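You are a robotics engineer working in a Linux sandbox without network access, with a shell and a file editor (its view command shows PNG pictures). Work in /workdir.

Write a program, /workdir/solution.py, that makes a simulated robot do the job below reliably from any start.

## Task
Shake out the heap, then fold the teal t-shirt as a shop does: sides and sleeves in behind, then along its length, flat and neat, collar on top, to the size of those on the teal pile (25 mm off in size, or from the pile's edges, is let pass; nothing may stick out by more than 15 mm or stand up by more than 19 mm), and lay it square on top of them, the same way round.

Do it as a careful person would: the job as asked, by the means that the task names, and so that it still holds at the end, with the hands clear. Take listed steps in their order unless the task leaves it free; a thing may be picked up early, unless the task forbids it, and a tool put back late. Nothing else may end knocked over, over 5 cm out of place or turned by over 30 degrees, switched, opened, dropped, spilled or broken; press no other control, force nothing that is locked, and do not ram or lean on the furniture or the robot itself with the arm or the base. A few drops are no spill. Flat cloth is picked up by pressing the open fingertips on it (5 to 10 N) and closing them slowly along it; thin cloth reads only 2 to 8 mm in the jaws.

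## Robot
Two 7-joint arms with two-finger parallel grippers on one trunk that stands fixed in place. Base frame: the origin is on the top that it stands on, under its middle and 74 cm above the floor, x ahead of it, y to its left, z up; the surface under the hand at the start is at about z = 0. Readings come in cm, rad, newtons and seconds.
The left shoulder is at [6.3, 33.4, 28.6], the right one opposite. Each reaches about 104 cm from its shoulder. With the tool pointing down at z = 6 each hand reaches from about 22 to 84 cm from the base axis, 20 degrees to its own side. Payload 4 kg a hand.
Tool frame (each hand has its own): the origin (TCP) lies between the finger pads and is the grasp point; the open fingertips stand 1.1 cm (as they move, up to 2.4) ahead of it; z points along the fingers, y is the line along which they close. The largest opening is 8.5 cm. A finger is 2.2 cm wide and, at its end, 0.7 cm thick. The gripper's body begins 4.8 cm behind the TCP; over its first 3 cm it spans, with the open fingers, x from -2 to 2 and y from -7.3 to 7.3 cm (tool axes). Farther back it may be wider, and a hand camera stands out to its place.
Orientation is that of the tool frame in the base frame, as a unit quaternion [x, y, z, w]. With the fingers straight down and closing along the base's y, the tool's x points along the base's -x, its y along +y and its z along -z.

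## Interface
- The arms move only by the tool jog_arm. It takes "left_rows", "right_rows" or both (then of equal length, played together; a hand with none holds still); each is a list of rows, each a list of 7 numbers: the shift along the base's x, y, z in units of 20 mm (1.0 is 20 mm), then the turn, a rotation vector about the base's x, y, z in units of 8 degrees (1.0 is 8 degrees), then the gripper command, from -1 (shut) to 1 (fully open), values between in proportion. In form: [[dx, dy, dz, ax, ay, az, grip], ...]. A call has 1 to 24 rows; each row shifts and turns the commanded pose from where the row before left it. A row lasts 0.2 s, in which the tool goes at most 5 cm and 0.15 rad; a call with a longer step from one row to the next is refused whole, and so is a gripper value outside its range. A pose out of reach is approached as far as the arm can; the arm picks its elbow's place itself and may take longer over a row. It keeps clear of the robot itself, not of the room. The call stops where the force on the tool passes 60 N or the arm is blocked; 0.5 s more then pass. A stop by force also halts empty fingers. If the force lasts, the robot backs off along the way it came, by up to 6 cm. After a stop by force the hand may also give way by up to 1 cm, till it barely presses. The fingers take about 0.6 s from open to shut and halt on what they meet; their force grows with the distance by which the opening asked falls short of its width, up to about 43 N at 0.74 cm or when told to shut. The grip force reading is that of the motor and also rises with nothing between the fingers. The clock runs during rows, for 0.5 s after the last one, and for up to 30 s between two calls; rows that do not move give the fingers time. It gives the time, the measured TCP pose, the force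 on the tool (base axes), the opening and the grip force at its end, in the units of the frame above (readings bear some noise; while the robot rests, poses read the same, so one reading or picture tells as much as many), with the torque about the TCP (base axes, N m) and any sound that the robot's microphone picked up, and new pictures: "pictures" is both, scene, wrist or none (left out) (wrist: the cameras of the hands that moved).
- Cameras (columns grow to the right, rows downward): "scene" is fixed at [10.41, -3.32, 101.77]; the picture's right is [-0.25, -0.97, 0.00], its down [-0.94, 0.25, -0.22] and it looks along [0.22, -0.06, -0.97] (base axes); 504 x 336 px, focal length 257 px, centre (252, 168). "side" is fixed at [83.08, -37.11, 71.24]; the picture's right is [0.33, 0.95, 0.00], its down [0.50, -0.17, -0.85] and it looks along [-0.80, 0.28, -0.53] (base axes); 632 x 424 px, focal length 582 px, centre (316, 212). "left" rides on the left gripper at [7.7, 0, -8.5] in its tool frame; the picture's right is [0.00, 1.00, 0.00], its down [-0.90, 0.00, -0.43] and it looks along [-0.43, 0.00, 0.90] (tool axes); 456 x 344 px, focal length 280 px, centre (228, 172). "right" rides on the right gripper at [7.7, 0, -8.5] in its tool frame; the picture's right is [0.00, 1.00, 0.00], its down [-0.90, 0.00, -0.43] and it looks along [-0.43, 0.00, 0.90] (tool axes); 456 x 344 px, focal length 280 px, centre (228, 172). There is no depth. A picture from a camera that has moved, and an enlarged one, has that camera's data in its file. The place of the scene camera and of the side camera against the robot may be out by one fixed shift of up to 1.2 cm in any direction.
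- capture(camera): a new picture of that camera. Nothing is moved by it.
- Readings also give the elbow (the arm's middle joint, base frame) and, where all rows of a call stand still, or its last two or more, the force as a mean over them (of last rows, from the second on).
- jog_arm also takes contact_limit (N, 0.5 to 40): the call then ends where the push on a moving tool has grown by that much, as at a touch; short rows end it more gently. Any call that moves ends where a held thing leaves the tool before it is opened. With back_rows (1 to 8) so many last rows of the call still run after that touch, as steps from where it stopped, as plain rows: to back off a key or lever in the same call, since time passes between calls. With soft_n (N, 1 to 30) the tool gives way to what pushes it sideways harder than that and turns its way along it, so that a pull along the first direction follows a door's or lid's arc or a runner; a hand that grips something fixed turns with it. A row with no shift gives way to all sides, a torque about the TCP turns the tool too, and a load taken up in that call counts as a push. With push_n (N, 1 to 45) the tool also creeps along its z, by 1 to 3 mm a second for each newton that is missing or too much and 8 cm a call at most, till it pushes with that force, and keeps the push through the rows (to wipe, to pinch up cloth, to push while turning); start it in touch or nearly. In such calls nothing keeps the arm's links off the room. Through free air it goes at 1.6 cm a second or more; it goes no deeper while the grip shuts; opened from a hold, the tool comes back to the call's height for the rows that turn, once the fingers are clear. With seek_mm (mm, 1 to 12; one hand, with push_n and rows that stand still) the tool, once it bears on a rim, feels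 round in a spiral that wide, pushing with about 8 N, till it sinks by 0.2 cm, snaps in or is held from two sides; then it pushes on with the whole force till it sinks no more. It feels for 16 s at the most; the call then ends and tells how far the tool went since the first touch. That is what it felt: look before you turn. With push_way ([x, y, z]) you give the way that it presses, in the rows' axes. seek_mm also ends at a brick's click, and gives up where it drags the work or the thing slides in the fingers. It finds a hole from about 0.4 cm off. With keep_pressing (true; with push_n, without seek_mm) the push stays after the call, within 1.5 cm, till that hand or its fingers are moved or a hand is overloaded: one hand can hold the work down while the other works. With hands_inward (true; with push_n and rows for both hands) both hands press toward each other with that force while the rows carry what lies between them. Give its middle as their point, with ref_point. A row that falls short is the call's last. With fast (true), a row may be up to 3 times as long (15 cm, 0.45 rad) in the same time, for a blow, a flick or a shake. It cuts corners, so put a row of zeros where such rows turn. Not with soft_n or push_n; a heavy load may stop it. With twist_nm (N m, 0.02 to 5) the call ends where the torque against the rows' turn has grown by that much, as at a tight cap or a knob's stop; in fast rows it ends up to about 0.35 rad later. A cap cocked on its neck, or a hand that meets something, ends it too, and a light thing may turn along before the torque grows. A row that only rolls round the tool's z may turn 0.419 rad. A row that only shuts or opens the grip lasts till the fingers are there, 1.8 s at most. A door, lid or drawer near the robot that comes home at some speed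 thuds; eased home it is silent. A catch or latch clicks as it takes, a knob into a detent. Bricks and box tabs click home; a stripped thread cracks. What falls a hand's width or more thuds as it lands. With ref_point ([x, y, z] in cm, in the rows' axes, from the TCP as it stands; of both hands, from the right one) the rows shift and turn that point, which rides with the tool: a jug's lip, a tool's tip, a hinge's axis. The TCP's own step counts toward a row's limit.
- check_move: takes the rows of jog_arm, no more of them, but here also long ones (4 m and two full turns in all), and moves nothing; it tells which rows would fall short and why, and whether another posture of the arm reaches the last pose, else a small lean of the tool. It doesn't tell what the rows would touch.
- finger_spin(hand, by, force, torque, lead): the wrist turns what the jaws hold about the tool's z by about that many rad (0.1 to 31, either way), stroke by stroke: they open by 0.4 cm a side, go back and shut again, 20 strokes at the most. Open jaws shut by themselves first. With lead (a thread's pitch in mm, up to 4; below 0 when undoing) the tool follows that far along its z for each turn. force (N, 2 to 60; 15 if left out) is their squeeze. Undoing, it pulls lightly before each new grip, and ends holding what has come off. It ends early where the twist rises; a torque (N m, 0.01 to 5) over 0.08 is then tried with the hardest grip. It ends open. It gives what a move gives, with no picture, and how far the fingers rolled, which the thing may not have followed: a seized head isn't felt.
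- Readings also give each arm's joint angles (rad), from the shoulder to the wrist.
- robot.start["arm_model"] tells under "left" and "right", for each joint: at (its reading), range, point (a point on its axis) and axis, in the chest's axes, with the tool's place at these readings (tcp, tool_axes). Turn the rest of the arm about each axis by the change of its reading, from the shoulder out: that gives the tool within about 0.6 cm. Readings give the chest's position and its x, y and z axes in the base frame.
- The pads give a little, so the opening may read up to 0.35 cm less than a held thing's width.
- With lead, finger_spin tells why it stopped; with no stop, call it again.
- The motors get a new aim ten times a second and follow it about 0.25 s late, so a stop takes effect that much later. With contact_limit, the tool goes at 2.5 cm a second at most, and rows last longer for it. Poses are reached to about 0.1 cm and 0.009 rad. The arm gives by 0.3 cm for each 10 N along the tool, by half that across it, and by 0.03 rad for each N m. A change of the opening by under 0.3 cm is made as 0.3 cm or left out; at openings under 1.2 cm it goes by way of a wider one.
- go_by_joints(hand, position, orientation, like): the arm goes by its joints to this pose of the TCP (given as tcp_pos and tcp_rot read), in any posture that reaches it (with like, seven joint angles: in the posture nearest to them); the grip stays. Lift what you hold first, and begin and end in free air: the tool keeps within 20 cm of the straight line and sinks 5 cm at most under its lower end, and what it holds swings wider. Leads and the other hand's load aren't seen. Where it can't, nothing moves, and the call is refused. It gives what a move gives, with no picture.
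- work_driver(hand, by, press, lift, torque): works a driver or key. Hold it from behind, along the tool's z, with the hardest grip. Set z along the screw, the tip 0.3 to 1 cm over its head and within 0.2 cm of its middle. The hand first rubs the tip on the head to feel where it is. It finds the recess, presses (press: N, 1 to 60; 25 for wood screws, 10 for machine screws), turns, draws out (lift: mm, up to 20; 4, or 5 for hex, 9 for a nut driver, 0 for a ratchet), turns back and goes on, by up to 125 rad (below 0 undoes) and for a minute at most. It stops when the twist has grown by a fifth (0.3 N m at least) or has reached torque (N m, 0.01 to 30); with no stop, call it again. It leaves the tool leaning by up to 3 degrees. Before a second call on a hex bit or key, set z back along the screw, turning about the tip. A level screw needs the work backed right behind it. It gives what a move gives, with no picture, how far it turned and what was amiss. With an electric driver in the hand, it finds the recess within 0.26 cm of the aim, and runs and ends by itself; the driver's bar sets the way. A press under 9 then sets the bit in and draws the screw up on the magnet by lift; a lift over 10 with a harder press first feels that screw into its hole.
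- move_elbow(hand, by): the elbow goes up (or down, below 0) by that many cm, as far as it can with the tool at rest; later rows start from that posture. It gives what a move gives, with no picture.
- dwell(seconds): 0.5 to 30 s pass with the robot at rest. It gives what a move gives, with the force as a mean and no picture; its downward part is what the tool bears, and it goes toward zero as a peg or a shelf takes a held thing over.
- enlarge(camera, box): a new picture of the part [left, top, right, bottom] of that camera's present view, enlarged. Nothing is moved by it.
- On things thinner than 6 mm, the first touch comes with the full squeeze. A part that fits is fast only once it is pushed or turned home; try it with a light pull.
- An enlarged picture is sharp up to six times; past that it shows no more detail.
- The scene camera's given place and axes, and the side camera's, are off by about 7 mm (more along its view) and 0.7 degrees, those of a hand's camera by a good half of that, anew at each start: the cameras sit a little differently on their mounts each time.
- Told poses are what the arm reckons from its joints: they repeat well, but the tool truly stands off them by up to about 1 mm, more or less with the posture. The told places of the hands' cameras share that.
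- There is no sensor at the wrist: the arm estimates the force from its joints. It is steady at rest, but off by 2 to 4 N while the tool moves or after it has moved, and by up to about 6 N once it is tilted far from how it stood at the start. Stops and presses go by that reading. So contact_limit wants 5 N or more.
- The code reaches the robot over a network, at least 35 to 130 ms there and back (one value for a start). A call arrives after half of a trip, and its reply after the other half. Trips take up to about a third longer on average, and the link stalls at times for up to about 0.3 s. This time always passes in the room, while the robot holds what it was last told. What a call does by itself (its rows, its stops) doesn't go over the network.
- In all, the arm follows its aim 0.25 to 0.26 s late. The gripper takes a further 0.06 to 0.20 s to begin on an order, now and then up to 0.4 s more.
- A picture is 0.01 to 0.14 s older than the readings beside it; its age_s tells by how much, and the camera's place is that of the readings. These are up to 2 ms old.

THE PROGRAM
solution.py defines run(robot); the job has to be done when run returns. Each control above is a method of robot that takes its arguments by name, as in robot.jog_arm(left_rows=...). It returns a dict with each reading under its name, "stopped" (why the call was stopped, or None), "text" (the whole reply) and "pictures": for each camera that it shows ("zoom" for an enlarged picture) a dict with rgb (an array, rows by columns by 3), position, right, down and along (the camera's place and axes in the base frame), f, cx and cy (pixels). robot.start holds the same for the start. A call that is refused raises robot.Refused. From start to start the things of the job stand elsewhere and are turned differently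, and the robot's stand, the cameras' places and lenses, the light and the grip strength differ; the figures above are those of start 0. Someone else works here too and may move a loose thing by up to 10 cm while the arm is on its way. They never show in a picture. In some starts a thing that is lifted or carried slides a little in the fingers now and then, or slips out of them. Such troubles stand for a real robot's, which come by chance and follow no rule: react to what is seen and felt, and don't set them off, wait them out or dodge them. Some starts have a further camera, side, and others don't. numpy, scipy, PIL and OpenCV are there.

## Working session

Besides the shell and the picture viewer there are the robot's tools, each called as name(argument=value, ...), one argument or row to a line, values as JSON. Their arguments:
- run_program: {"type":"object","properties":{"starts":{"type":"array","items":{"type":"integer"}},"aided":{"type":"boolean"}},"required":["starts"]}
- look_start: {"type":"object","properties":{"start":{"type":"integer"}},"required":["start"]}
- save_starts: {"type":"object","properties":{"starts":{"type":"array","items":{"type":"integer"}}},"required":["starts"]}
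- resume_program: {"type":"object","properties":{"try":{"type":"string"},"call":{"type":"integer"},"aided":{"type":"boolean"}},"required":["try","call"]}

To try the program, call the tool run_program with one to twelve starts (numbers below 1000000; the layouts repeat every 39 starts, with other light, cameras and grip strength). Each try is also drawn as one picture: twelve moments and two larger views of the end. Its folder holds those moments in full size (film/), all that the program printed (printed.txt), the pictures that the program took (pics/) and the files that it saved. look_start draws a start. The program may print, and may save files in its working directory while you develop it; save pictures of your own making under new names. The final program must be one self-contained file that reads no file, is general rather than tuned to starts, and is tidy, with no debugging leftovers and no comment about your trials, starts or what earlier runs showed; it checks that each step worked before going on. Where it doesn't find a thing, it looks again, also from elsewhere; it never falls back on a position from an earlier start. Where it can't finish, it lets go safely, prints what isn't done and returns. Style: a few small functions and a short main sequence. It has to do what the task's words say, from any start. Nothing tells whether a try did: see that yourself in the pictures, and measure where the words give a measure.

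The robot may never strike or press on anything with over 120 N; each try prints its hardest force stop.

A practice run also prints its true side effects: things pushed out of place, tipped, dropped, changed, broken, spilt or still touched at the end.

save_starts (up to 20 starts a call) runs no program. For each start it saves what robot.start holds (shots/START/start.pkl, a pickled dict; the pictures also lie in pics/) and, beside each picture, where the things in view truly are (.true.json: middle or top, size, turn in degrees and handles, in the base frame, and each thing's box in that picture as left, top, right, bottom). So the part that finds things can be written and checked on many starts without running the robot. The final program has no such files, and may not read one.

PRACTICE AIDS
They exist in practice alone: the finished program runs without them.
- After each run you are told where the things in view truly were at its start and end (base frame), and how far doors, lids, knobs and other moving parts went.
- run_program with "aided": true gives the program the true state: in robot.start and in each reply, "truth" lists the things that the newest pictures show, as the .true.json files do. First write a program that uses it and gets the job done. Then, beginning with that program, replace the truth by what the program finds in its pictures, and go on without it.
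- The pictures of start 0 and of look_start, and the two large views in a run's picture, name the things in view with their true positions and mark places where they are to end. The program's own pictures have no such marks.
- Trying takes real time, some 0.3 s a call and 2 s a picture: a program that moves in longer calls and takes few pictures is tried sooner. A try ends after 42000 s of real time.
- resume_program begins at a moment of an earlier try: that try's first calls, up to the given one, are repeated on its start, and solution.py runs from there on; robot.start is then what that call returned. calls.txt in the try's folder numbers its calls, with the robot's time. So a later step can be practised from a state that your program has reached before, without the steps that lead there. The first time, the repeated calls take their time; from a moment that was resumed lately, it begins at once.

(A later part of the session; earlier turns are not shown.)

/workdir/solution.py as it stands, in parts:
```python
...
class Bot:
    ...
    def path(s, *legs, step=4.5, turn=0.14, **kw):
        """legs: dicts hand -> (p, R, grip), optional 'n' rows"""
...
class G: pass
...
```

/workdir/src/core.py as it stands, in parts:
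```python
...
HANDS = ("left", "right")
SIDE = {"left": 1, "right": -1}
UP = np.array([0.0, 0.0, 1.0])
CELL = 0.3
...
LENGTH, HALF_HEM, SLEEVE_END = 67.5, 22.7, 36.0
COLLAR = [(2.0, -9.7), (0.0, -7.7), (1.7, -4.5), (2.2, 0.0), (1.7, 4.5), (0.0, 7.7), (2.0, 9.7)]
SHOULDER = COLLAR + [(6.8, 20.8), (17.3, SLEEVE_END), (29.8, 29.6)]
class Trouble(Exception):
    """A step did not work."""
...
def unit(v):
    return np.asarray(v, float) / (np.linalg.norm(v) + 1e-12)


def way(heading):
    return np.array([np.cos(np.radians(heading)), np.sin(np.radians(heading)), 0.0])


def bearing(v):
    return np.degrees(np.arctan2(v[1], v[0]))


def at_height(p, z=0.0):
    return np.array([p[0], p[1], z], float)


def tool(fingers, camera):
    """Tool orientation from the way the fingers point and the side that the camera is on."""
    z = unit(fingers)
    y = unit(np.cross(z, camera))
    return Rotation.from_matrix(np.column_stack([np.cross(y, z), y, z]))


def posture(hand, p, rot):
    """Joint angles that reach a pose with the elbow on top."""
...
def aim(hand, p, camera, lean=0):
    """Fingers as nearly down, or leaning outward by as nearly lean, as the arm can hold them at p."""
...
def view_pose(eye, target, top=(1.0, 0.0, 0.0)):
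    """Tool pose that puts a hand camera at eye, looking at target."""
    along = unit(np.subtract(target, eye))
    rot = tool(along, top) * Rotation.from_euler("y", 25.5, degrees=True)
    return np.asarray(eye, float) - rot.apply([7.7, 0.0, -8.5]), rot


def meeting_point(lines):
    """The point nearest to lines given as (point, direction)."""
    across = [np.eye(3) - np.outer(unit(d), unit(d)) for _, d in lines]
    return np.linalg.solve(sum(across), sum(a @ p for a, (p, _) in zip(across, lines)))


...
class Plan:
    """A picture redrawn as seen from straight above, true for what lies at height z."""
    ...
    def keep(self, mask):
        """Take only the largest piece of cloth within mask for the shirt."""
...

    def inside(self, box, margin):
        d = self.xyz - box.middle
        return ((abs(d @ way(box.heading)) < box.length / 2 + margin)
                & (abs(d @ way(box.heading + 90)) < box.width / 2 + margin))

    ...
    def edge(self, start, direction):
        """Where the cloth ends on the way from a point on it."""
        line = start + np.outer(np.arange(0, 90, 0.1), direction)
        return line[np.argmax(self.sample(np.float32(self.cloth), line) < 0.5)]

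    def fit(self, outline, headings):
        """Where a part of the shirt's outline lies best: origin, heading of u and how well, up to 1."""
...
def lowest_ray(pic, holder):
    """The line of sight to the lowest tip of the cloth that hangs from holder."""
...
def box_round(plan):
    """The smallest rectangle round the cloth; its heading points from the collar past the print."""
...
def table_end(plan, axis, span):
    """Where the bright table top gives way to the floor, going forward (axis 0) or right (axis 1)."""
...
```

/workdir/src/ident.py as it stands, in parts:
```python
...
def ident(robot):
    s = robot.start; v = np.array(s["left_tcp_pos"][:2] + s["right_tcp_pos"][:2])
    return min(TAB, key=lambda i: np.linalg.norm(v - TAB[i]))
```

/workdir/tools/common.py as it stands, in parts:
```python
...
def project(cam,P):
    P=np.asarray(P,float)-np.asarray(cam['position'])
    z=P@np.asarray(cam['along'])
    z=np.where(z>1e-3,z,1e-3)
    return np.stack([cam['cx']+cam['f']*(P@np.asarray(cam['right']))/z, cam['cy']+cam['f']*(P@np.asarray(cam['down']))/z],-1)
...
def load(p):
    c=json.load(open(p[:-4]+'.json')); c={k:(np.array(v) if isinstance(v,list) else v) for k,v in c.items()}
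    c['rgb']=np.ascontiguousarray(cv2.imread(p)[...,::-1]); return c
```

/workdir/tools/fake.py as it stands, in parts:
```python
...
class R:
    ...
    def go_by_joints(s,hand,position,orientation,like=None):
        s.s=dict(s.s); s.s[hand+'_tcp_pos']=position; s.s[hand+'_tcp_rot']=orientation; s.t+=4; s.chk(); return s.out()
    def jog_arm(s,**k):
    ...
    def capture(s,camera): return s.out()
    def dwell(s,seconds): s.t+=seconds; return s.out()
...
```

View /workdir/view/a.png

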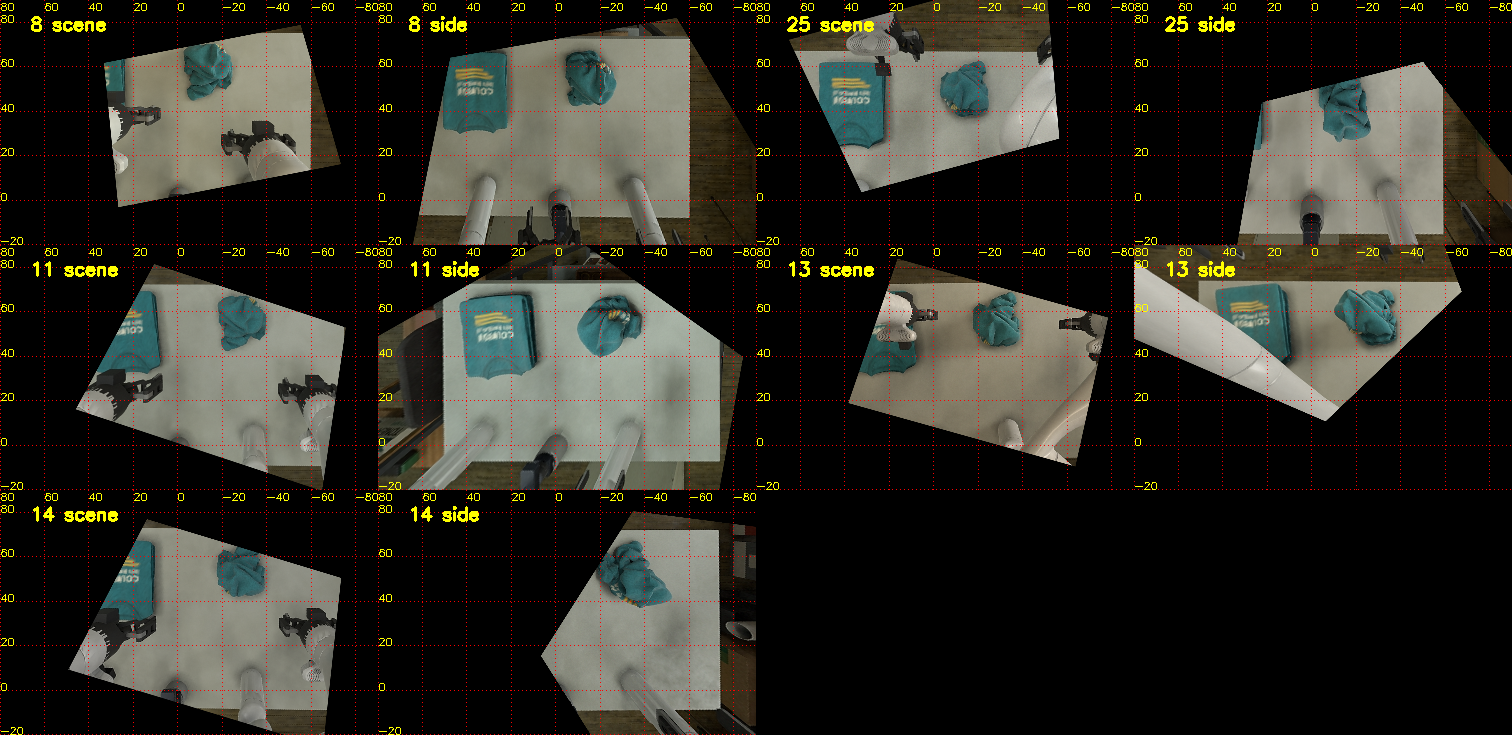

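```bash
cd /workdir; cat > src/arms.py <<'E'


# ---------------------------------------------------------------- moving

def grip_for(opening):
    return opening / 4.25 - 1


def tip_ahead(opening):
    """How far the fingertips stand ahead of the TCP."""
    return 1.1 + 1.3 * np.sqrt(1 - (opening / 8.5) ** 2)


class Arms:
    """The two arms. A leg of a move maps hands to (place, orientation or camera heading, grip)."""

    def __init__(self, robot):
        self.robot, self.state = robot, robot.start
        self.grip = {hand: 1.0 for hand in HANDS}

    def pos(self, hand):
        return np.array(self.state[hand + "_tcp_pos"], float)

    def rot(self, hand):
        return Rotation.from_quat(self.state[hand + "_tcp_rot"])

    def go(self, hand, p, rot):
        rot = aim(hand, p, rot)
        self.state = self.robot.go_by_joints(hand=hand, position=[float(c) for c in p], orientation=rot.as_quat().tolist(),
                                             like=posture(hand, p, rot).tolist())

    def jog(self, rows, may_stop=False, **options):
        self.state = self.robot.jog_arm(**{hand + "_rows": np.array(r, float).tolist() for hand, r in rows.items()}, **options)
        self.grip.update({hand: r[-1][6] for hand, r in rows.items()})
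        if self.state["stopped"] and not may_stop:
            raise Trouble(self.state["stopped"])

    def move(self, *legs, step=4.5):
        hands = [hand for hand in HANDS if any(hand in leg for leg in legs)]
        now = {hand: (self.pos(hand), self.rot(hand), self.grip[hand]) for hand in hands}
        rows = {hand: [] for hand in hands}
        for leg in legs:
            changes, count = {}, 1
            for hand in hands:
                p, rot, grip = (old if new is None else new for new, old in zip([*leg.get(hand, ()), None, None, None], now[hand]))
                rot = rot if isinstance(rot, Rotation) else aim(hand, p, rot)
                shift, turn = np.subtract(p, now[hand][0]), (rot * now[hand][1].inv()).as_rotvec(degrees=True)
                changes[hand], now[hand] = np.r_[shift / 2, turn / 8], (np.asarray(p, float), rot, grip)
                count = max(count, int(np.ceil(max(np.linalg.norm(shift) / step, np.linalg.norm(turn) / 8))))
            for hand in hands:
                rows[hand] += [[*changes[hand] / count, now[hand][2]]] * count
        for first in range(0, len(rows[hands[0]]), 24):
            self.jog({hand: rows[hand][first:first + 24] for hand in hands})

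    def set_grip(self, hands, grip):
        self.jog({hand: [[0] * 6 + [grip]] * 2 for hand in hands}, may_stop=True)

    def picture(self, hand):
        return self.robot.capture(camera=hand)["pictures"][hand]

    def look(self, hand, eye, target, top=(1.0, 0.0, 0.0)):
        self.move({hand: (*view_pose(eye, target, top), 1.0)})
        return self.picture(hand)

    def check_hold(self, hands):
        for hand in hands:
            if self.state[hand + "_width"] < 0.1:
                raise Trouble(f"the {hand} hand holds no cloth")

    def pinch(self, targets, opening=5.0, level=0.3):
        """Press the open fingertips on the cloth at each hand's (place, orientation) and draw them together."""
        start = grip_for(opening)
        poses = {hand: (at_height(p, level + tip_ahead(opening) + 0.4), rot) for hand, (p, rot) in targets.items()}
        self.move({hand: (p + 7 * UP, aim(hand, p, rot), start) for hand, (p, rot) in poses.items()})
        self.move({hand: (p,) for hand, (p, _) in poses.items()}, step=2.5)
        rows = [[0] * 6 + [grip] for grip in [*np.arange(start - 0.2, -1, -0.2), -1, -1]]
        self.jog({hand: rows for hand in targets}, push_n=7, push_way=[0, 0, -1])
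        self.set_grip(targets, -1)
        self.check_hold(targets)

    def release(self, hands, sweep=None, opening=3.5):
        """Let go; with sweep, the fingers lay the held edge over that way as they leave."""
        self.set_grip(hands, grip_for(opening))
        aside = {hand: self.pos(hand) + (0 if sweep is None else sweep[hand]) for hand in hands}
        self.move({hand: (aside[hand],) for hand in hands}, {hand: (aside[hand] + 6 * UP,) for hand in hands}, step=2.0)
        self.move({hand: (aside[hand] + 16 * UP, bearing(self.rot(hand).apply([1, 0, 0]))) for hand in hands})

    def shake(self, hands, times):
        self.jog({hand: [[0, 0, dz, 0, 0, 0, -1] for dz in (-3.5, 0, 3.5, 0) * times] for hand in hands}, fast=True)
        self.check_hold(hands)

    def stretch(self, most):
        """Draw the right hand away until the cloth between the hands is taut, then ease it."""
        self.jog({"right": [[0, -0.5, 0, 0, 0, 0, -1]] * most}, may_stop=True, contact_limit=5)
        self.check_hold(HANDS)
        return self.pos("right")[1] + 1.0
E
cat > src/main.py <<'E'


# ---------------------------------------------------------------- looking round

def find_pile(arms):
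    """The pile's rectangle and the height of its top, from two views of its print."""
    lines, eye, target = [], np.array([44.0, 2.0, 62.0]), np.array([42.0, 16.0, 0.0])
    for _ in range(2):
        pic = arms.look("left", eye, target, eye - [6.0, 33.0, eye[2]] if not lines else (1.0, 0.0, 0.0))
        plan = Plan(pic, 3.0).keep_printed()
        mark = plan.xyz[plan.yellow].mean(0)
        lines.append((plan.eye, mark - plan.eye))
        eye, target = at_height(mark, 58) - [3, 0, 0], at_height(mark) - [11, 0, 0]
    top = meeting_point(lines)[2]
    pile = box_round(Plan(pic, top - 0.7).keep_printed())
    pile.top, pile.far = top, table_end(Plan(pic, 0.0), 0, (pile.middle[1] - 45, pile.middle[1] - 20))
    pile.collar_y = pile.middle[1] - 23
    return pile


def see_shirt(pic, pile, z=0.5):
    plan = Plan(pic, z)
    pile_seen = SimpleNamespace(**vars(pile))
    pile_seen.middle = pile.middle + (pile.middle - at_height(plan.eye)) * 0.5 * pile.top / (plan.eye[2] - pile.top)
    return plan.keep(~plan.inside(pile_seen, 4))


def overview(arms, pile):
    y = pile.collar_y - 33
    arms.move({"left": ([38, pile.middle[1] + 6, 42], 0, 1), "right": ([40, min(y, -25), 45], -10, 1)})
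    plan = see_shirt(arms.look("right", [38, y, 73], [36, y, 0]), pile)
    arms.move({"right": ([42, -36, 40], -20)})
    return plan


def find_tip(arms, pile, hand, middle):
    """A place just inside the end of cloth that sticks out farthest from the heap, and the way that it points."""
    eye = np.array([max(middle[0], 30), middle[1], 55])
    plan = see_shirt(arms.look(hand, eye, at_height(middle) - [3, 0, 0], at_height(eye) - [6, 33 * SIDE[hand], 0]), pile, 1.0)
    middle, rim = plan.xyz[plan.cloth].mean(0), plan.rim()
    reach = np.linalg.norm(rim - middle, axis=1)
    tip = rim[np.linalg.norm(rim - rim[reach.argmax()], axis=1) < 1.5].mean(0)
    out = unit(tip - middle)
    return tip - 2.8 * out, bearing(out)


def facing(hand, p, heading):
    """Of heading and its opposite, the one that puts the camera on the side away from the arm's base."""
    outward = bearing(np.subtract(p, [6, 33 * SIDE[hand], 0]))
    return outward + (heading - outward + 90) % 180 - 90


# ---------------------------------------------------------------- the steps

def lift_heap(arms, pile):
    plan = overview(arms, pile)
    middle = plan.xyz[plan.cloth].mean(0)
    if np.hypot(middle[0] - 6, middle[1] - 33) > 66:
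        p, heading = find_tip(arms, pile, "right", middle)
        arms.pinch({"right": (p, facing("right", p, heading))})
        arms.move({"right": (at_height(p, 14),)}, {"right": ([36, 0, 9], 20)}, {"right": ([33, 4, 4],)})
        arms.release(["right"])
        plan = overview(arms, pile)
        middle = plan.xyz[plan.cloth].mean(0)
    arms.go("right", [58, -40, 27], CATCH)
    p, heading = find_tip(arms, pile, "left", middle)
    arms.pinch({"left": (p, facing("left", p, heading))})
    arms.move({"left": (at_height(p, 20),)}, {"left": ([42, -2, 60], -40)}, {"left": ([48, -6, 99], -40)})
    arms.shake(["left"], 1)


CATCH = tool([0.2, 1, 0], -UP)


def catch_lowest(arms):
    """Take the hanging cloth's lowest tip with the right hand; gives the hanging length."""
    holder, ahead = arms.pos("left"), CATCH.apply([0, 0, 1])
    arms.state = arms.robot.dwell(seconds=1.0)
    eye, tip = lowest_ray(arms.picture("right"), holder)
    first = (eye, tip - eye)
    arms.move({"right": (tip - 15 * ahead + 1.8 * UP, CATCH, 1)})
    eye, tip = lowest_ray(arms.picture("right"), holder)
    tip = meeting_point([first, (eye, tip - eye)])
    arms.move({"right": (tip - 9 * ahead + 2 * UP,)}, {"right": (tip + 0.5 * ahead + 2 * UP,)}, step=3)
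    arms.set_grip(["right"], -1)
    arms.check_hold(HANDS)
    return np.linalg.norm(holder - tip)


def lay_diagonal(arms, pile, length):
    x1 = min(62, pile.far - 5)
    x0, left = max(25, x1 - 34), min(20, pile.middle[1] - 14)

    def both(x, z):
        return {"left": ([x, left, z], 0), "right": ([x, left - min(68, length - 7), z], -90)}

    arms.move({"left": ([40, 4, 80], -10), "right": ([42, -33, 42], tool([0.4, 0.8, -1], [0, -1, 0]))}, both(x0, 54))
    arms.shake(HANDS, 1)
    arms.move(both(x0 + 2, 44), both(x1, 13))
    arms.set_grip(["left"], 0.2)
    arms.move({"left": ([x1 - 6, left - 6, 30], -10, 1)})
    return see_shirt(arms.look("left", [x1 - 18, left - 24, 52], [x1 - 27, left - 24, 0], [1, -0.5, 0]), pile)


def along_y(left, right, rise=0.0):
    """Legs for two hands that hold a line of the shirt across the robot."""
    def both(x, z, lean=0):
        rot = Rotation.from_euler("y", lean, degrees=True) * tool(-UP, way(-90))
        return {hand: (p, aim(hand, p, rot)) for hand, p in (("left", [x, left, z]), ("right", [x, right, z + rise]))}
    return both


def spread(arms, pile, plan):
    origin, heading, score = plan.fit([(u, -v) for u, v in SHOULDER[-2::-1]], range(-90, 10, 4))
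    note("diagonal", neck=origin + 2.2 * way(heading), heading=heading, score=score)
    p, left = origin + 8 * way(heading) + 21 * way(heading - 90), pile.collar_y - 8
    arms.pinch({"left": (p, heading)})
    arms.move({"left": (p + [3, 3, 20], heading - 15), "right": ([52, left - 52, 26], -90)}, along_y(left, left - 54, 1.5)(42, 59))
    both = along_y(left, arms.stretch(9), 1.5)
    arms.move(both(42, 59))
    arms.shake(HANDS, 2)
    x = max(15, pile.far - 52)
    arms.move(both(pile.far + 8, 54), both(pile.far + 9, 27), both(pile.far - 12, 15), both(x + 2, 7), both(x, 3.5))
    arms.release(HANDS)
    return overview(arms, pile)


def fold_sides(arms, pile, plan):
    half = V.width / 2
    origin, heading, score = plan.fit([(5.2, -17)] + COLLAR + [(5.2, 17)], range(-114, -64, 4))
    u, v = way(heading), way(heading + 90)
    low = plan.edge(origin + 30 * u + 5 * v, u) - 8 * u
    near, far = plan.edge(low, -v), plan.edge(low, v)
    on_line = far - (HALF_HEM + 0.3 - half) * v if far[0] < pile.far - 1 else near + (HALF_HEM + half - 1) * v
    shoulder = origin + 6 * u + half * v
    u = unit(on_line - shoulder)
    hem = plan.edge(on_line - 8 * u, u) - 2.5 * u
    note("flat", neck=origin + 2.2 * way(heading), heading=heading, score=score, near=near, far=far, shoulder=shoulder, hem=hem, yellow=plan.yellow.sum() * CELL ** 2)
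    arms.pinch({"left": (shoulder, bearing(u)), "right": (hem, bearing(u))}, opening=V.ridge)
    left = pile.collar_y - 6
    both = along_y(left, left - min(np.linalg.norm(hem - shoulder) - 1, 57))
    arms.move(both((shoulder[0] + hem[0]) / 2 - 6, 20), both(48, 58))
    both = along_y(left, arms.stretch(8))
    arms.move(both(48, 58))
    arms.shake(HANDS, 1)
    x = 18
    arms.move(both(pile.far + 8, 54), both(pile.far + 9, 27), both(x, 26))
    peek("dragged")
    fold = x + 17.7 - (HALF_HEM - half) - 0.7
    arms.move(both(fold + 1, V.width), both(fold + 10, V.width - 6), both(fold + V.width - 5, 8, 0.6 * V.lean), both(fold + V.width - 2.2, 3.6, V.lean), step=3)
    peek("folded")
    arms.release(HANDS, {hand: np.array([4.0, 0, 0.5]) for hand in HANDS}, 2.5)
    return overview(arms, pile)


def abreast(middle, z, heading, half, camera=0, pitch=0, lean=0):
    """A leg for two hands side by side across heading."""
    rot = Rotation.from_rotvec(np.radians(pitch) * way(heading - 90)) * tool(-UP, way(heading + camera))
    places = {hand: at_height(middle, z) + SIDE[hand] * half * way(heading + 90) for hand in HANDS}
    return {hand: (p, aim(hand, p, rot, lean)) for hand, p in places.items()}


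def fold_length(arms, pile, plan):
    box = box_round(plan)
    heading = -90 + (box.heading + 180) % 180 - 90
    neck, _, score = plan.fit(COLLAR, [heading - 6, heading, heading + 6])
    u, v = way(heading), way(heading + 90)
    origin = box.middle + u * ((neck - box.middle) @ u)
    sides = {d: [plan.edge(origin + d * u, s * v) for s in (1, -1)] for d in (8, 14, 20, 28, 37, 50, 62)}
    note("strip", neck=neck + 2.2 * u, score=score, off=(neck - origin) @ v, box=box, widths=[np.linalg.norm(a - b) for a, b in sides.values()],
         mids=[((a + b) / 2 - origin) @ v for a, b in sides.values()])
    e, m, top, length = way(pile.heading), pile.middle, pile.top, 37.2
    half = V.half or np.linalg.norm(np.subtract(*sides[8])) / 2 - 1.5
    if V.kind == "V":
        at = np.mean(sides[8], 0) + (V.u0 - 8) * u
        arms.pinch(abreast(at, 3, heading, half, V.cam, V.pitch), V.opening, 0.8)
        mid = np.array([max(at[0], 42), at[1] - 8, 0])
        hang = LENGTH - V.u0
        arms.move(abreast(at + 8 * u, 22, heading, half, V.cam, V.pitch, 20), abreast(mid, 48, 0.6 * heading, half, V.cam, V.pitch / 2, 32),
                  abreast(mid + [2, 4, 0], hang + 9, 0.15 * heading, half, V.cam))
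        peek("up")
        fold, rest = length / 2, length - V.u0
        hem = fold - (LENGTH - length - 2)

        def over(x, z):
            return abreast(m + x * e, top + z, pile.heading, half, V.cam)

        arms.move(over(hem + 1, hang + 4), step=3)
        peek("over")
        arms.move(over(hem + 2, hang), over(hem + 12, hang - 7), over(fold + 3, rest + 3), step=3)
        peek("hem")
        arms.move(*[over(fold - r * np.cos(np.radians(t)), 3.2 + r * np.sin(np.radians(t)))
                    for t, r in ((75, rest - 2), (55, rest - 3), (35, rest - 2.5), (15, rest - 0.5), (1, rest))], step=3)
        sweep = {hand: SIDE[hand] * 3.5 * way(pile.heading + 90) for hand in HANDS} if not V.half else None
        if V.cam:
            sweep = {hand: -4 * e for hand in HANDS}
    else:
        at = np.mean(sides[37], 0) + (length + 0.5 - 37) * u
        arms.pinch(abreast(at, 3, heading, half, V.cam), V.opening, 0.8)
        arms.move(abreast(at - 5 * u, 20, heading, half, V.cam, 0, 32), abreast([42, pile.collar_y - 20], 44, heading / 2, half, V.cam, 0, 32))
        peek("up")

        def over(x, z):
            return abreast(m + x * e, top + z, pile.heading, half, V.cam)

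        arms.move(over(-length / 2 + 1.5, length + 3.5), step=3)
        peek("over")
        arms.move(over(-length / 2 + 2.5, length), over(-length / 2 + 12, length - 7), over(length / 2 - 4, 8), over(length / 2 - 2, 4), step=3)
        sweep = {hand: 4 * e for hand in HANDS} if V.cam else None
    peek("put")
    places = {hand: arms.pos(hand) for hand in HANDS}
    if V.spread:
        rows = [[0] * 6 + [grip] for grip in [-1, -1, *np.arange(-0.8, grip_for(V.opening + 1.5), 0.2)]]
        arms.jog({hand: rows for hand in HANDS}, may_stop=True, push_n=V.spread, push_way=[0, 0, -1])
        arms.release(HANDS, None, V.opening + 1.5)
    else:
        arms.release(HANDS, sweep, 2.5 if sweep else 4)
    return places


def do_job(robot):
    arms = Arms(robot)
    arms.go("right", [45, -50, 45], 0)
    arms.go("left", [44, 12, 48], -20)
    pile = find_pile(arms)
    note("pile", pile=pile)
    lift_heap(arms, pile)
    length = catch_lowest(arms)
    note("caught", length=length)
    plan = lay_diagonal(arms, pile, length)
    plan = spread(arms, pile, plan)
    plan = fold_sides(arms, pile, plan)
    places = fold_length(arms, pile, plan)
    after(arms, pile, places)
E
python - <<'E'
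import re
s=open('/workdir/src/core.py').read()
s=s.replace('''    def inside(self, box, margin):''','''    def keep_printed(self):
        """Take only the piece of cloth that shows most of the print."""
        labels, _ = ndimage.label(self.cloth)
        shown = np.bincount(labels[self.yellow], minlength=1)
        if shown.max() * CELL ** 2 < 25:
            raise Trouble("the pile is not in sight")
        return self.keep(labels == shown.argmax())

    def inside(self, box, margin):''')
open('/workdir/src/core.py','w').write(s)
E
cat > src/dev.py <<'E'


# ================================================================ development only
import sys, time, pickle
V = SimpleNamespace()
def L(*a):
    with open("log.txt", "a") as f: print(*a, file=f)
def fmt(x):
    if isinstance(x, SimpleNamespace): return "{" + " ".join(f"{k}={fmt(v)}" for k, v in vars(x).items()) + "}"
    try: return str(np.round(np.asarray(x, float), 2 if np.ndim(x) == 0 else 1).tolist())
    except Exception: return str(x)
def note(tag, **k): L("##", tag, " ".join(f"{a}={fmt(b)}" for a, b in k.items()))
class Spy:
    def __init__(s, robot):
        s.r = robot; s.start = robot.start; s.Refused = robot.Refused; s.n = 0; s.t0 = time.time(); s.truth = None; s.piles = None; s.tag = None; s.last = robot.start
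    def __getattr__(s, name):
        def call(**k):
            fr, st = sys._getframe(1), []
            while fr and fr.f_code.co_name not in ("run", "do_job"):
                st.append(fr.f_code.co_name); fr = fr.f_back
            st = [x for x in st[::-1] if x not in ("jog", "picture")]
            r = getattr(s.r, name)(**k); s.n += 1
            T = r.get("truth") or []
            for t in T:
                if t["name"] == "teal t-shirt": s.truth = t
            P = [t for t in T if t["name"].startswith("folded")]
            if P: s.piles = P
            if name in ("capture", "enlarge"):
                tag = (s.tag or "-".join(st[:2])) + "_" + k["camera"]
                pic = r["pictures"]["zoom" if name == "enlarge" else k["camera"]]
                if not getattr(s.r, "dry", 0):
                    pickle.dump(dict(pic=pic, truth=s.truth, piles=s.piles, state={a: b for a, b in s.last.items() if a not in ("pictures", "text")}), open(f"p{s.n:03d}_{tag}.pkl", "wb"))
                t = s.truth
                L(f"{s.n} PIC {tag}", *([t["own_corners"], "neck", t["neck"], "open", t["lies_open"], "top", t["top_z"], "box", t["corners"]] if t else []))
            else:
                s.last = r
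                L(f"{s.n} {'/'.join(st)} t={r['t']} real={time.time()-s.t0:.0f}", *[f"| {r[h+'_tcp_pos']} F{r[h+'_force']} w{r[h+'_width']}/{r[h+'_grasp_force']}" for h in HANDS], "STOP " + r["stopped"] if r.get("stopped") else "")
            return r
        return call
def peek(tag, cams=("scene", "side")):
    SPY.tag = tag
    for c in cams:
        try: SPY.capture(camera=c)
        except SPY.Refused: pass
    SPY.tag = None
def inspect(arms, pile, tag):
    m = pile.middle
    arms.move({"right": ([42, -25, 35], 10, 1), "left": ([42, m[1] + 4, 35], 0, 1)})
    for i, dx in enumerate((-4, 8)):
        SPY.tag = f"{tag}{i}"; arms.look("left", [m[0] + dx, m[1], 50], [m[0] - 6 + dx / 3, m[1], 0])
    peek(tag, ("side",))
    SPY.tag = tag + "low"; arms.look("right", [m[0] + 2, m[1] - 48, 17], [m[0], m[1], 2], [0, 0, 1]); SPY.tag = None
    arms.move({"right": ([42, -25, 35], 10, 1)})
def after(arms, pile, places):
    inspect(arms, pile, "end")
    half = np.linalg.norm(places["left"] - places["right"]) / 2; at = (places["left"] + places["right"]) / 2
    e = way(pile.heading); at = at + (2 if V.kind == "V" else -2) * e
    if V.post == "pat":
        arms.move({h: (p, r, grip_for(3)) for h, (p, r) in abreast(at, 18, pile.heading, half).items()})
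        for d in (0, 5 if V.kind == "V" else -5):
            arms.move(abreast(at + d * e, pile.top + 9, pile.heading, half), abreast(at + d * e, pile.top + 4.5, pile.heading, half), step=3)
            arms.jog({h: [[0] * 6 + [grip_for(3)]] * 4 for h in HANDS}, may_stop=True, push_n=8, push_way=[0, 0, -1])
            arms.move({h: (arms.pos(h) + 7 * UP,) for h in HANDS})
    elif V.post == "stroke":
        arms.move({h: (p, r, grip_for(7)) for h, (p, r) in abreast(at, 22, pile.heading, 8, 90).items()})
        arms.move(abreast(at, pile.top + 3.3, pile.heading, 8, 90), step=3)
        arms.move(abreast(at, pile.top + 3.0, pile.heading, 14, 90), abreast(at, pile.top + 12, pile.heading, 15, 90), step=1.5)
    else: return
    arms.move({h: (arms.pos(h) + 10 * UP,) for h in HANDS})
    inspect(arms, pile, "post")
def run(robot):
    global SPY
    SPY = Spy(robot); sid = ident(robot)
    vars(V).update(DEFAULT); vars(V).update(PLAN.get(sid, {})); L("start", sid, vars(V))
    try: do_job(SPY)
    except Trouble as e:
        L("TROUBLE", e); print("trouble", e); peek("trouble")
E
cat > src/plan.py <<'E'
DEFAULT = dict(width=27.5, ridge=5.0, lean=25, kind="V", half=9.5, u0=7, cam=0, pitch=0, opening=5.0, spread=0, post="pat")
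PLAN = {
 0: dict(),
 8: dict(pitch=35, spread=5, post="stroke", lean=0),
 1: dict(half=8.2, u0=8.5, pitch=35, spread=5, ridge=4.0),
 13: dict(half=0, u0=6, pitch=35),
 19: dict(half=10, u0=6.5, opening=3.5, spread=5, ridge=4.0),
 7: dict(half=10, u0=5.5, cam=90, opening=6.5, lean=0),
 23: dict(half=0, u0=6.5, opening=6.5, post="stroke"),
 30: dict(half=9, u0=7.5, pitch=35, opening=4, post="stroke", ridge=4.0),
 25: dict(kind="E", half=8, cam=90),
 6: dict(kind="E", half=8.5, cam=90, ridge=4.0, post="stroke"),
 21: dict(kind="E", half=9, cam=0, opening=6, spread=5),
 36: dict(kind="E", half=9.5, cam=90, opening=4, lean=0),
}
E
cat > tools/build.sh <<'E'
cd /workdir; cat src/core.py src/arms.py src/main.py src/dev.py src/ident.py src/plan.py > solution.py
E
sh tools/build.sh; cat tools/faketruth.py
```

```text
t=tr[0]
def put(N,HA,HB,SA,SB): t['neck']=[*N,0.3][:3]; t['own_corners']=[[*p,0.3][:3] for p in (HB,HA,SA,SB)]
route=G['PLAN'][sid][0]; p=b.pos('left'); yn=g.yn
if tag=='hang': put((48,-6,60),(48,-6,40),(48,-6,21),(48,-6,99),(48,-6,30))
if tag=='diag':
    X=min(62,g.far-5); yl=min(20,g.py-14); put((X-24,yl-15),(X,yl-50),(X,yl-68,13),(X,yl),(X-33,yl-50))
if tag=='lay1':
    c=p[0]-13 if route==1 else p[0]+21; s=-1 if route==1 else 1
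    put((c,yn-2.6),(c+24*s,yn-67.6),(c-24*s,yn-67.6),(c+33*s,yn-15),(c-10*s,yn-15))
if tag=='lay2':
    c=p[0]+13; put((c,yn-2.6),(c-5,yn-67.6),(c+24 if route==2 else p[0]+19,yn-67.6),(c+8,yn-15),(c+36,yn-15))
if tag=='fold2':
    c=t['neck'][0] if route!=3 else p[0]-13; put((c,yn-2.6),(c-5,yn-67.6),(c+5,yn-67.6),(c+8,yn-15),(c-8,yn-15))
if tag=='packet':
    c=t['neck'][0]; put((c,yn-2.6),(c-5,yn-6),(c+5,yn-6),(c+8,yn-15),(c-8,yn-15))
```

```bash
cd /workdir; cat > tools/fake.py <<'E'
"""kinematic dry run with schematic pictures: checks that code runs, poses have margin and arms keep apart"""
import sys,pickle,numpy as np,os,json,glob,cv2
sys.path.insert(0,'/workdir/tools'); from common import project
from scipy.spatial.transform import Rotation as Rot
os.makedirs('/tmp/dry',exist_ok=True)
src=open('/workdir/solution.py').read()
LIM = np.array([3.05, 2.19, 3.05, 2.53, 3.05, 2.04, 3.05])
def layout(sid):
    T={'p':dict(centre={8:[48,37],25:[42,36]}.get(sid),yaw=88)}
    for f in glob.glob(f'/workdir/shots/{sid}/pics/*.true.json'):
        for t in json.load(open(f))['things']:
            if t['name']=='teal t-shirt': T['s']=t
            elif t['name'].startswith('folded') and t['centre'][2]>2: T['p']=t
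    return T
def balls(h,p,R):
    q=G['posture'](h,p,R); s=G['SIDE'][h]; M=R.as_matrix(); p=np.array(p); S=np.array([6,33*s,28.57]); az=-s*q[0]
    E=S+42.08*np.array([np.sin(q[1])*np.cos(az),np.sin(q[1])*np.sin(az),np.cos(q[1])]); W=p-30.95*M[:,2]
    o=[(a+(b-a)*t,r) for a,b,r in ((S*[1,1,0],S,4.6),(S,E,5.5),(E,W,4.8),(W,p-8*M[:,2],4.6)) for t in np.linspace(0,1,10)]
    o+=[(p+M@[7.7,0,-9.5],3),(p,1.5),(p+M@[0,4.5,-6],2.5),(p+M@[0,-4.5,-6],2.5)]
    return np.array([x[0] for x in o]),np.array([x[1] for x in o])
def stack():
    fr,st=sys._getframe(1),[]
    while fr: st.append(fr.f_code.co_name); fr=fr.f_back
    return st
TOP=[(2,-9.7),(0,-7.7),(1.7,-4.5),(2.2,0),(1.7,4.5),(0,7.7),(2,9.7)]
HALF=[(6.8,20.8),(17.3,36),(29.8,29.6),(28.4,24.3),(67.5,22.7)]
MIR=lambda l:[(u,-v) for u,v in l[::-1]]
class R:
    dry=1
    class Refused(Exception): pass
    def __init__(s,sid):
        s.start=pickle.load(open(f'/workdir/shots/{sid}/start.pkl','rb')); s.s=dict(s.start); s.t=0; s.bad={}; T=layout(sid)
        s.p=np.array(T['p']['centre'][:2]); s.yaw=T['p']['yaw']-90; s.far=57+5*np.ceil((s.p[0]-37.5)/5)
        s.heap=np.array(T['s']['centre'][:2]); s.tip=np.array(T['s']['own_corners'][2][:2]); s.rel={}; s.stage='heap'
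    def out(s): s.s=dict(s.s,t=round(s.t,1)); return s.s
    def flag(s,k,v,info):
        st=stack(); i=max(i for i,x in enumerate(st) if x in('do_job',)); k=('/'.join(st[i-1:i-3:-1]),k)
        if k not in s.bad or v<s.bad[k][0]: s.bad[k]=(round(float(v),2),info)
    def chk(s):
        B={}
        for h in ('left','right'):
            p,R=s.s[h+'_tcp_pos'],Rot.from_quat(s.s[h+'_tcp_rot']); q=G['posture'](h,p,R); m=min((LIM-abs(q)).min(),q[3]-0.3); s.s[h+'_joint angles']=q.tolist()
            if s.t>7 and not m>0.03: s.flag('lim '+h,m if m==m else -9,(np.round(p).tolist(),np.round(q,1).tolist()))
            B[h]=balls(h,p,R); c,r=B[h]; g=(np.hypot(c[:,0],c[:,1])-r-np.where(c[:,2]<8,7,3)).min()
            if s.t>7 and g<3: s.flag('pole '+h,g,np.round(p).tolist())
            g=(c[30:41,2]-r[30:41]).min()
            if g<1: s.flag('table '+h,g,np.round(p).tolist())
        g=(np.linalg.norm(B['left'][0][:,None]-B['right'][0],axis=2)-B['left'][1][:,None]-B['right'][1]).min()
        if g<3 and s.t>7: s.flag('arms',g,[np.round(s.s[h+'_tcp_pos']).tolist() for h in B])
    def go_by_joints(s,hand,position,orientation,like=None):
        s.s=dict(s.s); s.s[hand+'_tcp_pos']=position; s.s[hand+'_tcp_rot']=orientation; s.t+=4; s.chk(); return s.out()
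    def jog_arm(s,**k):
        s.s=dict(s.s); n=max(len(k.get(h+'_rows') or []) for h in ('left','right')); assert 0<n<=24
        if 'contact_limit' in k: n=n*5//9
        for i in range(n):
            for h in ('left','right'):
                rows=k.get(h+'_rows')
                if not rows: continue
                r=np.array(rows[i]); f=3 if k.get('fast') else 1
                assert np.linalg.norm(r[:3])*2<=5*f and np.radians(np.linalg.norm(r[3:6])*8)<=0.15*f and -1<=r[6]<=1,r
                s.s[h+'_tcp_pos']=(np.array(s.s[h+'_tcp_pos'])+2*r[:3]).round(3).tolist()
                s.s[h+'_tcp_rot']=(Rot.from_rotvec(np.radians(8*r[3:6]))*Rot.from_quat(s.s[h+'_tcp_rot'])).as_quat().tolist()
                if s.s[h+'_width']<=0.4 and r[6]>-0.9:
                    st=stack(); p=np.array(s.s[h+'_tcp_pos'][:2])
                    for name in ('lift_heap','lay_diagonal','spread','fold_sides','fold_length'):
                        if name in st: s.stage=name; s.rel[h]=p; break
                s.s[h+'_width']=max(0.4,(r[6]+1)*4.25)
            s.chk()
        s.t+=0.5+0.2*n; return s.out()
    def capture(s,camera):
        if camera not in('left','right'): return dict(s.out(),pictures={camera:None})
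        R_=Rot.from_quat(s.s[camera+'_tcp_rot']); p=np.array(s.s[camera+'_tcp_pos'])
        c=dict(position=p+R_.apply([7.7,0,-8.5]),right=R_.apply([0,1,0]),down=R_.apply([-0.9023,0,-0.4311]),along=R_.apply([-0.4311,0,0.9023]),f=280,cx=228,cy=172)
        im=np.full((344,456,3),(70,55,30),np.uint8); way=G['way']; TEAL=(40,125,130); YEL=(220,190,70)
        def poly(P,col):
            P=np.array(P,float); P=np.concatenate([a+(b-a)*np.linspace(0,1,20)[:,None] for a,b in zip(P,np.roll(P,-1,0))]); P=P[(P-c['position'])@c['along']>2]
            if len(P)>2: cv2.fillPoly(im,[np.int32(np.clip(project(c,P),-4000,4000)*8-4)],col,shift=3)
        def shirt(O,h,out,z):
            f=lambda l:[np.r_[O[:2],z]+u*way(h)+v*way(h+90) for u,v in l]
            poly(f(out),TEAL); poly(f([(24,-8),(28.5,-8),(28.5,8),(24,8)]),YEL)
        poly([(-10,s.p[1]-97,0),(s.far,s.p[1]-97,0),(s.far,s.p[1]+25,0),(-10,s.p[1]+25,0)],(190,190,180))
        shirt(s.p-18.6*way(s.yaw)[:2],s.yaw,TOP+[(4,14.3),(37.2,14.3),(37.2,-14.3),(4,-14.3)],3.9)
        L=np.array(s.s['left_tcp_pos'])
        if 'catch_lowest' in stack(): poly([L,L+[9,0,-40],L+[6,0,-62],L+[1,0,-76],L+[-8,0,-55],L+[-7,0,-30]],TEAL)
        elif s.stage in('heap','lift_heap'):
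            tip,m=(s.tip,s.heap) if s.stage=='heap' else (s.rel['right']+[-1,2],s.rel['right']+[12,-22])
            a=G['bearing'](tip-m); poly([np.r_[tip,0]]+[np.r_[m,0]+11*way(a+t) for t in range(30,340,20)],TEAL)
        elif s.stage=='lay_diagonal': shirt(s.rel['left']+[-21,-10.5],-39,TOP+HALF+MIR(HALF),0.3)
        elif s.stage=='spread': shirt(s.rel['left']+[20,8],-92,TOP+HALF+[(67.5,-22.7),(6.8,-21)],0.3)
        elif s.stage=='fold_sides': shirt(s.rel['left']+[-11.5,6],-90,TOP+[(4,13.7),(67.5,13.7),(67.5,-13.7),(4,-13.7)],0.3)
        return dict(s.out(),pictures={camera:dict(c,rgb=im)})
    def dwell(s,seconds): s.t+=seconds; return s.out()
os.chdir('/tmp/dry')
for sid in map(int,sys.argv[1:]):
    open('log.txt','w'); G={}; exec(src,G); r=R(sid); G['run'](r); print('start',sid,'time',round(r.t),r.stage)
    for k,v in r.bad.items(): print('   ',k,v)
E
python tools/fake.py 0 8 1 13 19 7 23 30 25 6 21 36; grep '##' /tmp/dry/log.txt
```

```text
trouble no cloth hangs from the hand
start 0 time 42 heap
    ('catch_lowest/move', 'lim right') (-0.95, ([14.0, 6.0, 11.0], [1.3, 1.9, 0.0, 2.7, 0.6, -3.0, -2.8]))
    ('catch_lowest/move', 'pole right') (-10.83, [3.0, 18.0, 7.0])
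    ('catch_lowest/move', 'table right') (-6.84, [-6.0, 27.0, 4.0])
trouble no cloth hangs from the hand
start 8 time 62 lift_heap
    ('catch_lowest/move', 'lim right') (-0.95, ([14.0, 6.0, 11.0], [1.3, 1.9, 0.0, 2.7, 0.6, -3.0, -2.8]))
    ('catch_lowest/move', 'pole right') (-10.83, [3.0, 18.0, 7.0])
    ('catch_lowest/move', 'table right') (-6.84, [-6.0, 27.0, 4.0])
trouble no cloth hangs from the hand
start 1 time 41 heap
    ('catch_lowest/move', 'lim right') (-0.95, ([14.0, 6.0, 11.0], [1.3, 1.9, 0.0, 2.7, 0.5, -3.0, -2.8]))
    ('catch_lowest/move', 'pole right') (-10.83, [3.0, 18.0, 7.0])
    ('catch_lowest/move', 'table right') (-6.87, [-6.0, 27.0, 4.0])
trouble no cloth hangs from the hand
start 13 time 61 lift_heap
    ('catch_lowest/move', 'lim right') (-0.95, ([14.0, 6.0, 11.0], [1.3, 1.9, 0.0, 2.7, 0.5, -3.0, -2.8]))
    ('catch_lowest/move', 'pole right') (-10.83, [3.0, 18.0, 7.0])
    ('catch_lowest/move', 'table right') (-6.87, [-6.0, 27.0, 4.0])
trouble no cloth hangs from the hand
start 19 time 43 heap
    ('catch_lowest/move', 'lim right') (-0.95, ([14.0, 6.0, 11.0], [1.3, 1.9, 0.0, 2.7, 0.5, -3.0, -2.8]))
    ('catch_lowest/move', 'pole right') (-10.83, [3.0, 18.0, 7.0])
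    ('catch_lowest/move', 'table right') (-6.87, [-6.0, 27.0, 4.0])
trouble no cloth hangs from the hand
start 7 time 41 heap
    ('catch_lowest/move', 'lim right') (-0.95, ([14.0, 6.0, 11.0], [1.3, 1.9, 0.0, 2.7, 0.6, -3.0, -2.8]))
    ('catch_lowest/move', 'pole right') (-10.83, [3.0, 18.0, 7.0])
    ('catch_lowest/move', 'table right') (-6.84, [-6.0, 27.0, 4.0])
trouble no cloth hangs from the hand
start 23 time 42 heap
    ('catch_lowest/move', 'lim right') (-0.95, ([14.0, 6.0, 11.0], [1.3, 1.9, 0.0, 2.7, 0.5, -3.0, -2.8]))
    ('catch_lowest/move', 'pole right') (-10.83, [3.0, 18.0, 7.0])
    ('catch_lowest/move', 'table right') (-6.87, [-6.0, 27.0, 4.0])
trouble no cloth hangs from the hand
start 30 time 40 heap
    ('catch_lowest/move', 'lim right') (-0.95, ([14.0, 6.0, 11.0], [1.3, 1.9, 0.0, 2.7, 0.5, -3.0, -2.8]))
    ('catch_lowest/move', 'pole right') (-10.83, [3.0, 18.0, 7.0])
    ('catch_lowest/move', 'table right') (-6.87, [-6.0, 27.0, 4.0])
trouble no cloth hangs from the hand
start 25 time 43 heap
    ('lift_heap/move', 'lim left') (0.02, ([58.0, -20.0, 20.0], [0.8, 1.1, 0.0, 0.3, -0.0, 1.5, -0.2]))
    ('catch_lowest/move', 'lim right') (-0.95, ([14.0, 6.0, 11.0], [1.3, 1.9, 0.0, 2.7, 0.5, -3.0, -2.8]))
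    ('catch_lowest/move', 'pole right') (-10.83, [3.0, 18.0, 7.0])
    ('catch_lowest/move', 'table right') (-6.87, [-6.0, 27.0, 4.0])
trouble no cloth hangs from the hand
start 6 time 43 heap
    ('catch_lowest/move', 'lim right') (-0.95, ([14.0, 6.0, 11.0], [1.3, 1.9, 0.0, 2.7, 0.5, -3.0, -2.8]))
    ('catch_lowest/move', 'pole right') (-10.83, [3.0, 18.0, 7.0])
    ('catch_lowest/move', 'table right') (-6.87, [-6.0, 27.0, 4.0])
trouble no cloth hangs from the hand
start 21 time 42 heap
    ('catch_lowest/move', 'lim right') (-0.95, ([14.0, 6.0, 11.0], [1.3, 1.9, 0.0, 2.7, 0.5, -3.0, -2.8]))
    ('catch_lowest/move', 'pole right') (-10.83, [3.0, 18.0, 7.0])
    ('catch_lowest/move', 'table right') (-6.87, [-6.0, 27.0, 4.0])
trouble no cloth hangs from the hand
start 36 time 41 heap
    ('catch_lowest/move', 'lim right') (-0.95, ([14.0, 6.0, 11.0], [1.3, 1.9, 0.0, 2.7, 0.5, -3.0, -2.8]))
    ('catch_lowest/move', 'pole right') (-10.83, [3.0, 18.0, 7.0])
    ('catch_lowest/move', 'table right') (-6.87, [-6.0, 27.0, 4.0])
## pile pile={middle=[52.3, 19.8, 0.0] heading=1.64 length=37.55 width=29.11 top=4.17 far=72.0 collar_y=-3.15}
```

```bash
cd /workdir; python - <<'E'
s=open('src/main.py').read()
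s=s.replace('''    eye, tip = lowest_ray(arms.picture("right"), holder)
    first = (eye, tip - eye)
    arms.move({"right": (tip - 15 * ahead + 1.8 * UP, CATCH, 1)})
    eye, tip = lowest_ray(arms.picture("right"), holder)
    tip = meeting_point([first, (eye, tip - eye)])
''','''    first = lowest_ray(arms.picture("right"), holder)
    arms.move({"right": (sum(first) - 15 * ahead + 1.8 * UP, CATCH, 1)})
    tip = meeting_point([first, lowest_ray(arms.picture("right"), holder)])
    note("tip", first=sum(first), tip=tip)
    if np.linalg.norm(tip - sum(first)) > 12:
        raise Trouble("the lowest tip does not hang still")
''')
s=s.replace("middle[1] - 33) > 66","middle[1] - 33) > 60")
open('src/main.py','w').write(s)
E
sh tools/build.sh; python tools/fake.py 0 8 1 13 19 7 23 30 25 6 21 36; grep '##' /tmp/dry/log.txt
```

```text
start 0 time 176 fold_length
    ('fold_sides/release', 'lim left') (-0.23, ([55.0, -5.0, 10.0], [0.5, 1.4, 0.0, 0.1, -0.2, 2.0, 1.0]))
    ('after/inspect', 'lim right') (-0.06, ([39.0, -15.0, 14.0], [-0.4, 1.1, 0.0, 2.2, -1.3, 1.5, -3.1]))
start 8 time 200 fold_length
    ('after/move', 'arms') (0.76, [[39.0, 45.0, 7.0], [38.0, 29.0, 7.0]])
start 1 time 181 fold_length
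    ('fold_length/pinch', 'arms') (2.4, [[48.0, -4.0, 10.0], [32.0, -4.0, 10.0]])
    ('fold_length/move', 'arms') (2.4, [[42.0, 39.0, 15.0], [42.0, 22.0, 15.0]])
    ('fold_length/jog', 'arms') (2.4, [[40.0, 39.0, 8.0], [40.0, 22.0, 8.0]])
    ('fold_length/release', 'arms') (2.4, [[40.0, 39.0, 8.0], [40.0, 22.0, 8.0]])
    ('after/move', 'arms') (2.4, [[42.0, 39.0, 16.0], [42.0, 22.0, 15.0]])
    ('after/jog', 'arms') (2.4, [[42.0, 39.0, 8.0], [42.0, 22.0, 9.0]])
    ('after/move', 'lim right') (-0.3, ([47.0, 22.0, 26.0], [0.9, 1.2, 0.0, 0.0, 0.0, 2.0, -0.9]))
start 13 time 197 fold_length
    ('fold_sides/release', 'lim left') (-0.3, ([55.0, -7.0, 4.0], [0.6, 1.5, 0.0, 0.0, -0.2, 2.0, 0.9]))
start 19 time 182 fold_length
    ('after/inspect', 'lim right') (-0.09, ([43.0, -1.0, 14.0], [0.0, 1.1, 0.0, 2.1, -1.7, 1.5, 3.1]))
    ('after/move', 'lim right') (-0.3, ([37.0, 30.0, 25.0], [1.1, 1.2, 0.0, 0.0, -0.0, 1.9, -1.1]))
start 7 time 180 fold_length
    ('after/inspect', 'lim right') (-0.07, ([46.0, -8.0, 11.0], [-0.1, 1.4, 0.0, 1.8, -1.4, 1.7, 3.1]))
start 23 time 179 fold_length
    ('fold_sides/release', 'lim left') (-0.3, ([55.0, -9.0, 4.0], [0.6, 1.5, 0.0, 0.0, -0.3, 1.9, 0.9]))
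    ('fold_sides/release', 'lim right') (0.02, ([55.0, -69.0, 10.0], [-0.5, 1.3, 0.0, 0.3, 0.2, 1.9, -1.0]))
    ('after/move', 'arms') (0.77, [[40.0, 28.0, 7.0], [41.0, 12.0, 7.0]])
start 30 time 175 fold_length
    ('after/move', 'arms') (0.77, [[41.0, 39.0, 7.0], [38.0, 23.0, 7.0]])
start 25 time 197 fold_length
    ('fold_length/pinch', 'arms') (-0.66, [[48.0, -27.0, 10.0], [32.0, -27.0, 10.0]])
    ('fold_length/move', 'arms') (-0.61, [[48.0, -26.0, 8.0], [32.0, -26.0, 8.0]])
    ('fold_length/release', 'lim right') (-0.01, ([62.0, 27.0, 14.0], [0.8, 1.2, 0.0, 0.3, -0.0, 1.2, 0.7]))
    ('after/inspect', 'lim right') (-0.07, ([43.0, -5.0, 14.0], [-0.1, 1.1, 0.0, 2.1, -1.6, 1.5, 3.1]))
    ('after/move', 'lim right') (-0.3, ([51.0, 28.0, 25.0], [0.9, 1.2, 0.0, 0.0, 0.0, 1.7, -1.0]))
start 6 time 178 fold_length
    ('fold_length/pinch', 'arms') (0.58, [[48.0, -23.0, 3.0], [31.0, -23.0, 3.0]])
    ('fold_length/move', 'arms') (0.54, [[48.0, -22.0, 8.0], [31.0, -22.0, 8.0]])
    ('fold_length/release', 'lim right') (-0.3, ([73.0, 31.0, 8.0], [0.8, 1.5, 0.0, 0.0, -0.0, 0.9, 0.8]))
    ('after/move', 'lim right') (-0.0, ([67.0, 25.0, 26.0], [0.8, 1.1, 0.0, 0.3, 0.0, 1.2, 0.8]))
start 21 time 175 fold_length
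    ('fold_sides/release', 'lim left') (-0.3, ([55.0, -9.0, 4.0], [0.6, 1.5, 0.0, 0.0, -0.3, 1.9, 0.9]))
    ('fold_sides/release', 'lim right') (-0.0, ([55.0, -69.0, 10.0], [-0.5, 1.3, 0.0, 0.3, 0.2, 1.9, -1.0]))
    ('fold_length/pinch', 'arms') (2.64, [[49.0, -41.0, 3.0], [31.0, -41.0, 3.0]])
    ('after/inspect', 'lim right') (-0.08, ([41.0, -19.0, 12.0], [-0.5, 1.3, 0.0, 2.0, -1.1, 1.6, 3.1]))
start 36 time 175 fold_length
    ('fold_length/pinch', 'arms') (1.28, [[49.0, -41.0, 3.0], [30.0, -41.0, 3.0]])
    ('fold_length/move', 'arms') (1.58, [[49.0, -40.0, 8.0], [30.0, -40.0, 8.0]])
    ('fold_length/release', 'lim right') (-0.3, ([73.0, 11.0, 14.0], [0.6, 1.4, 0.0, 0.0, -0.0, 1.5, 1.0]))
    ('after/move', 'lim right') (-0.3, ([62.0, 11.0, 22.0], [0.7, 1.2, 0.0, 0.0, 0.0, 1.9, -0.6]))
## pile pile={middle=[52.3, 19.8, 0.0] heading=1.64 length=37.55 width=29.11 top=4.17 far=72.0 collar_y=-3.15}
## tip first=[49.0, -5.9, 23.1] tip=[49.0, -6.0, 23.1]
## caught length=75.87
## diagonal neck=[42.7, -6.0, 0.0] heading=-39.03 score=0.98
## flat neck=[40.0, -5.3, 0.0] heading=-92.11 score=0.99 near=[15.4, -61.7, 0.0] far=[61.1, -63.4, 0.0] shoulder=[53.6, -9.6, 0.0] hem=[51.7, -68.8, 0.0] yellow=74.07
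## strip neck=[39.8, -5.3, 0.0] score=0.99 off=-0.06 box={middle=[39.9, -36.9, 0.0] heading=90.0 length=67.2 width=27.6} widths=[28.0, 28.0, 28.0, 28.0, 28.0, 28.0, 28.0] mids=[0.0, 0.0, 0.0, 0.0, 0.0, 0.0, 0.0]
```

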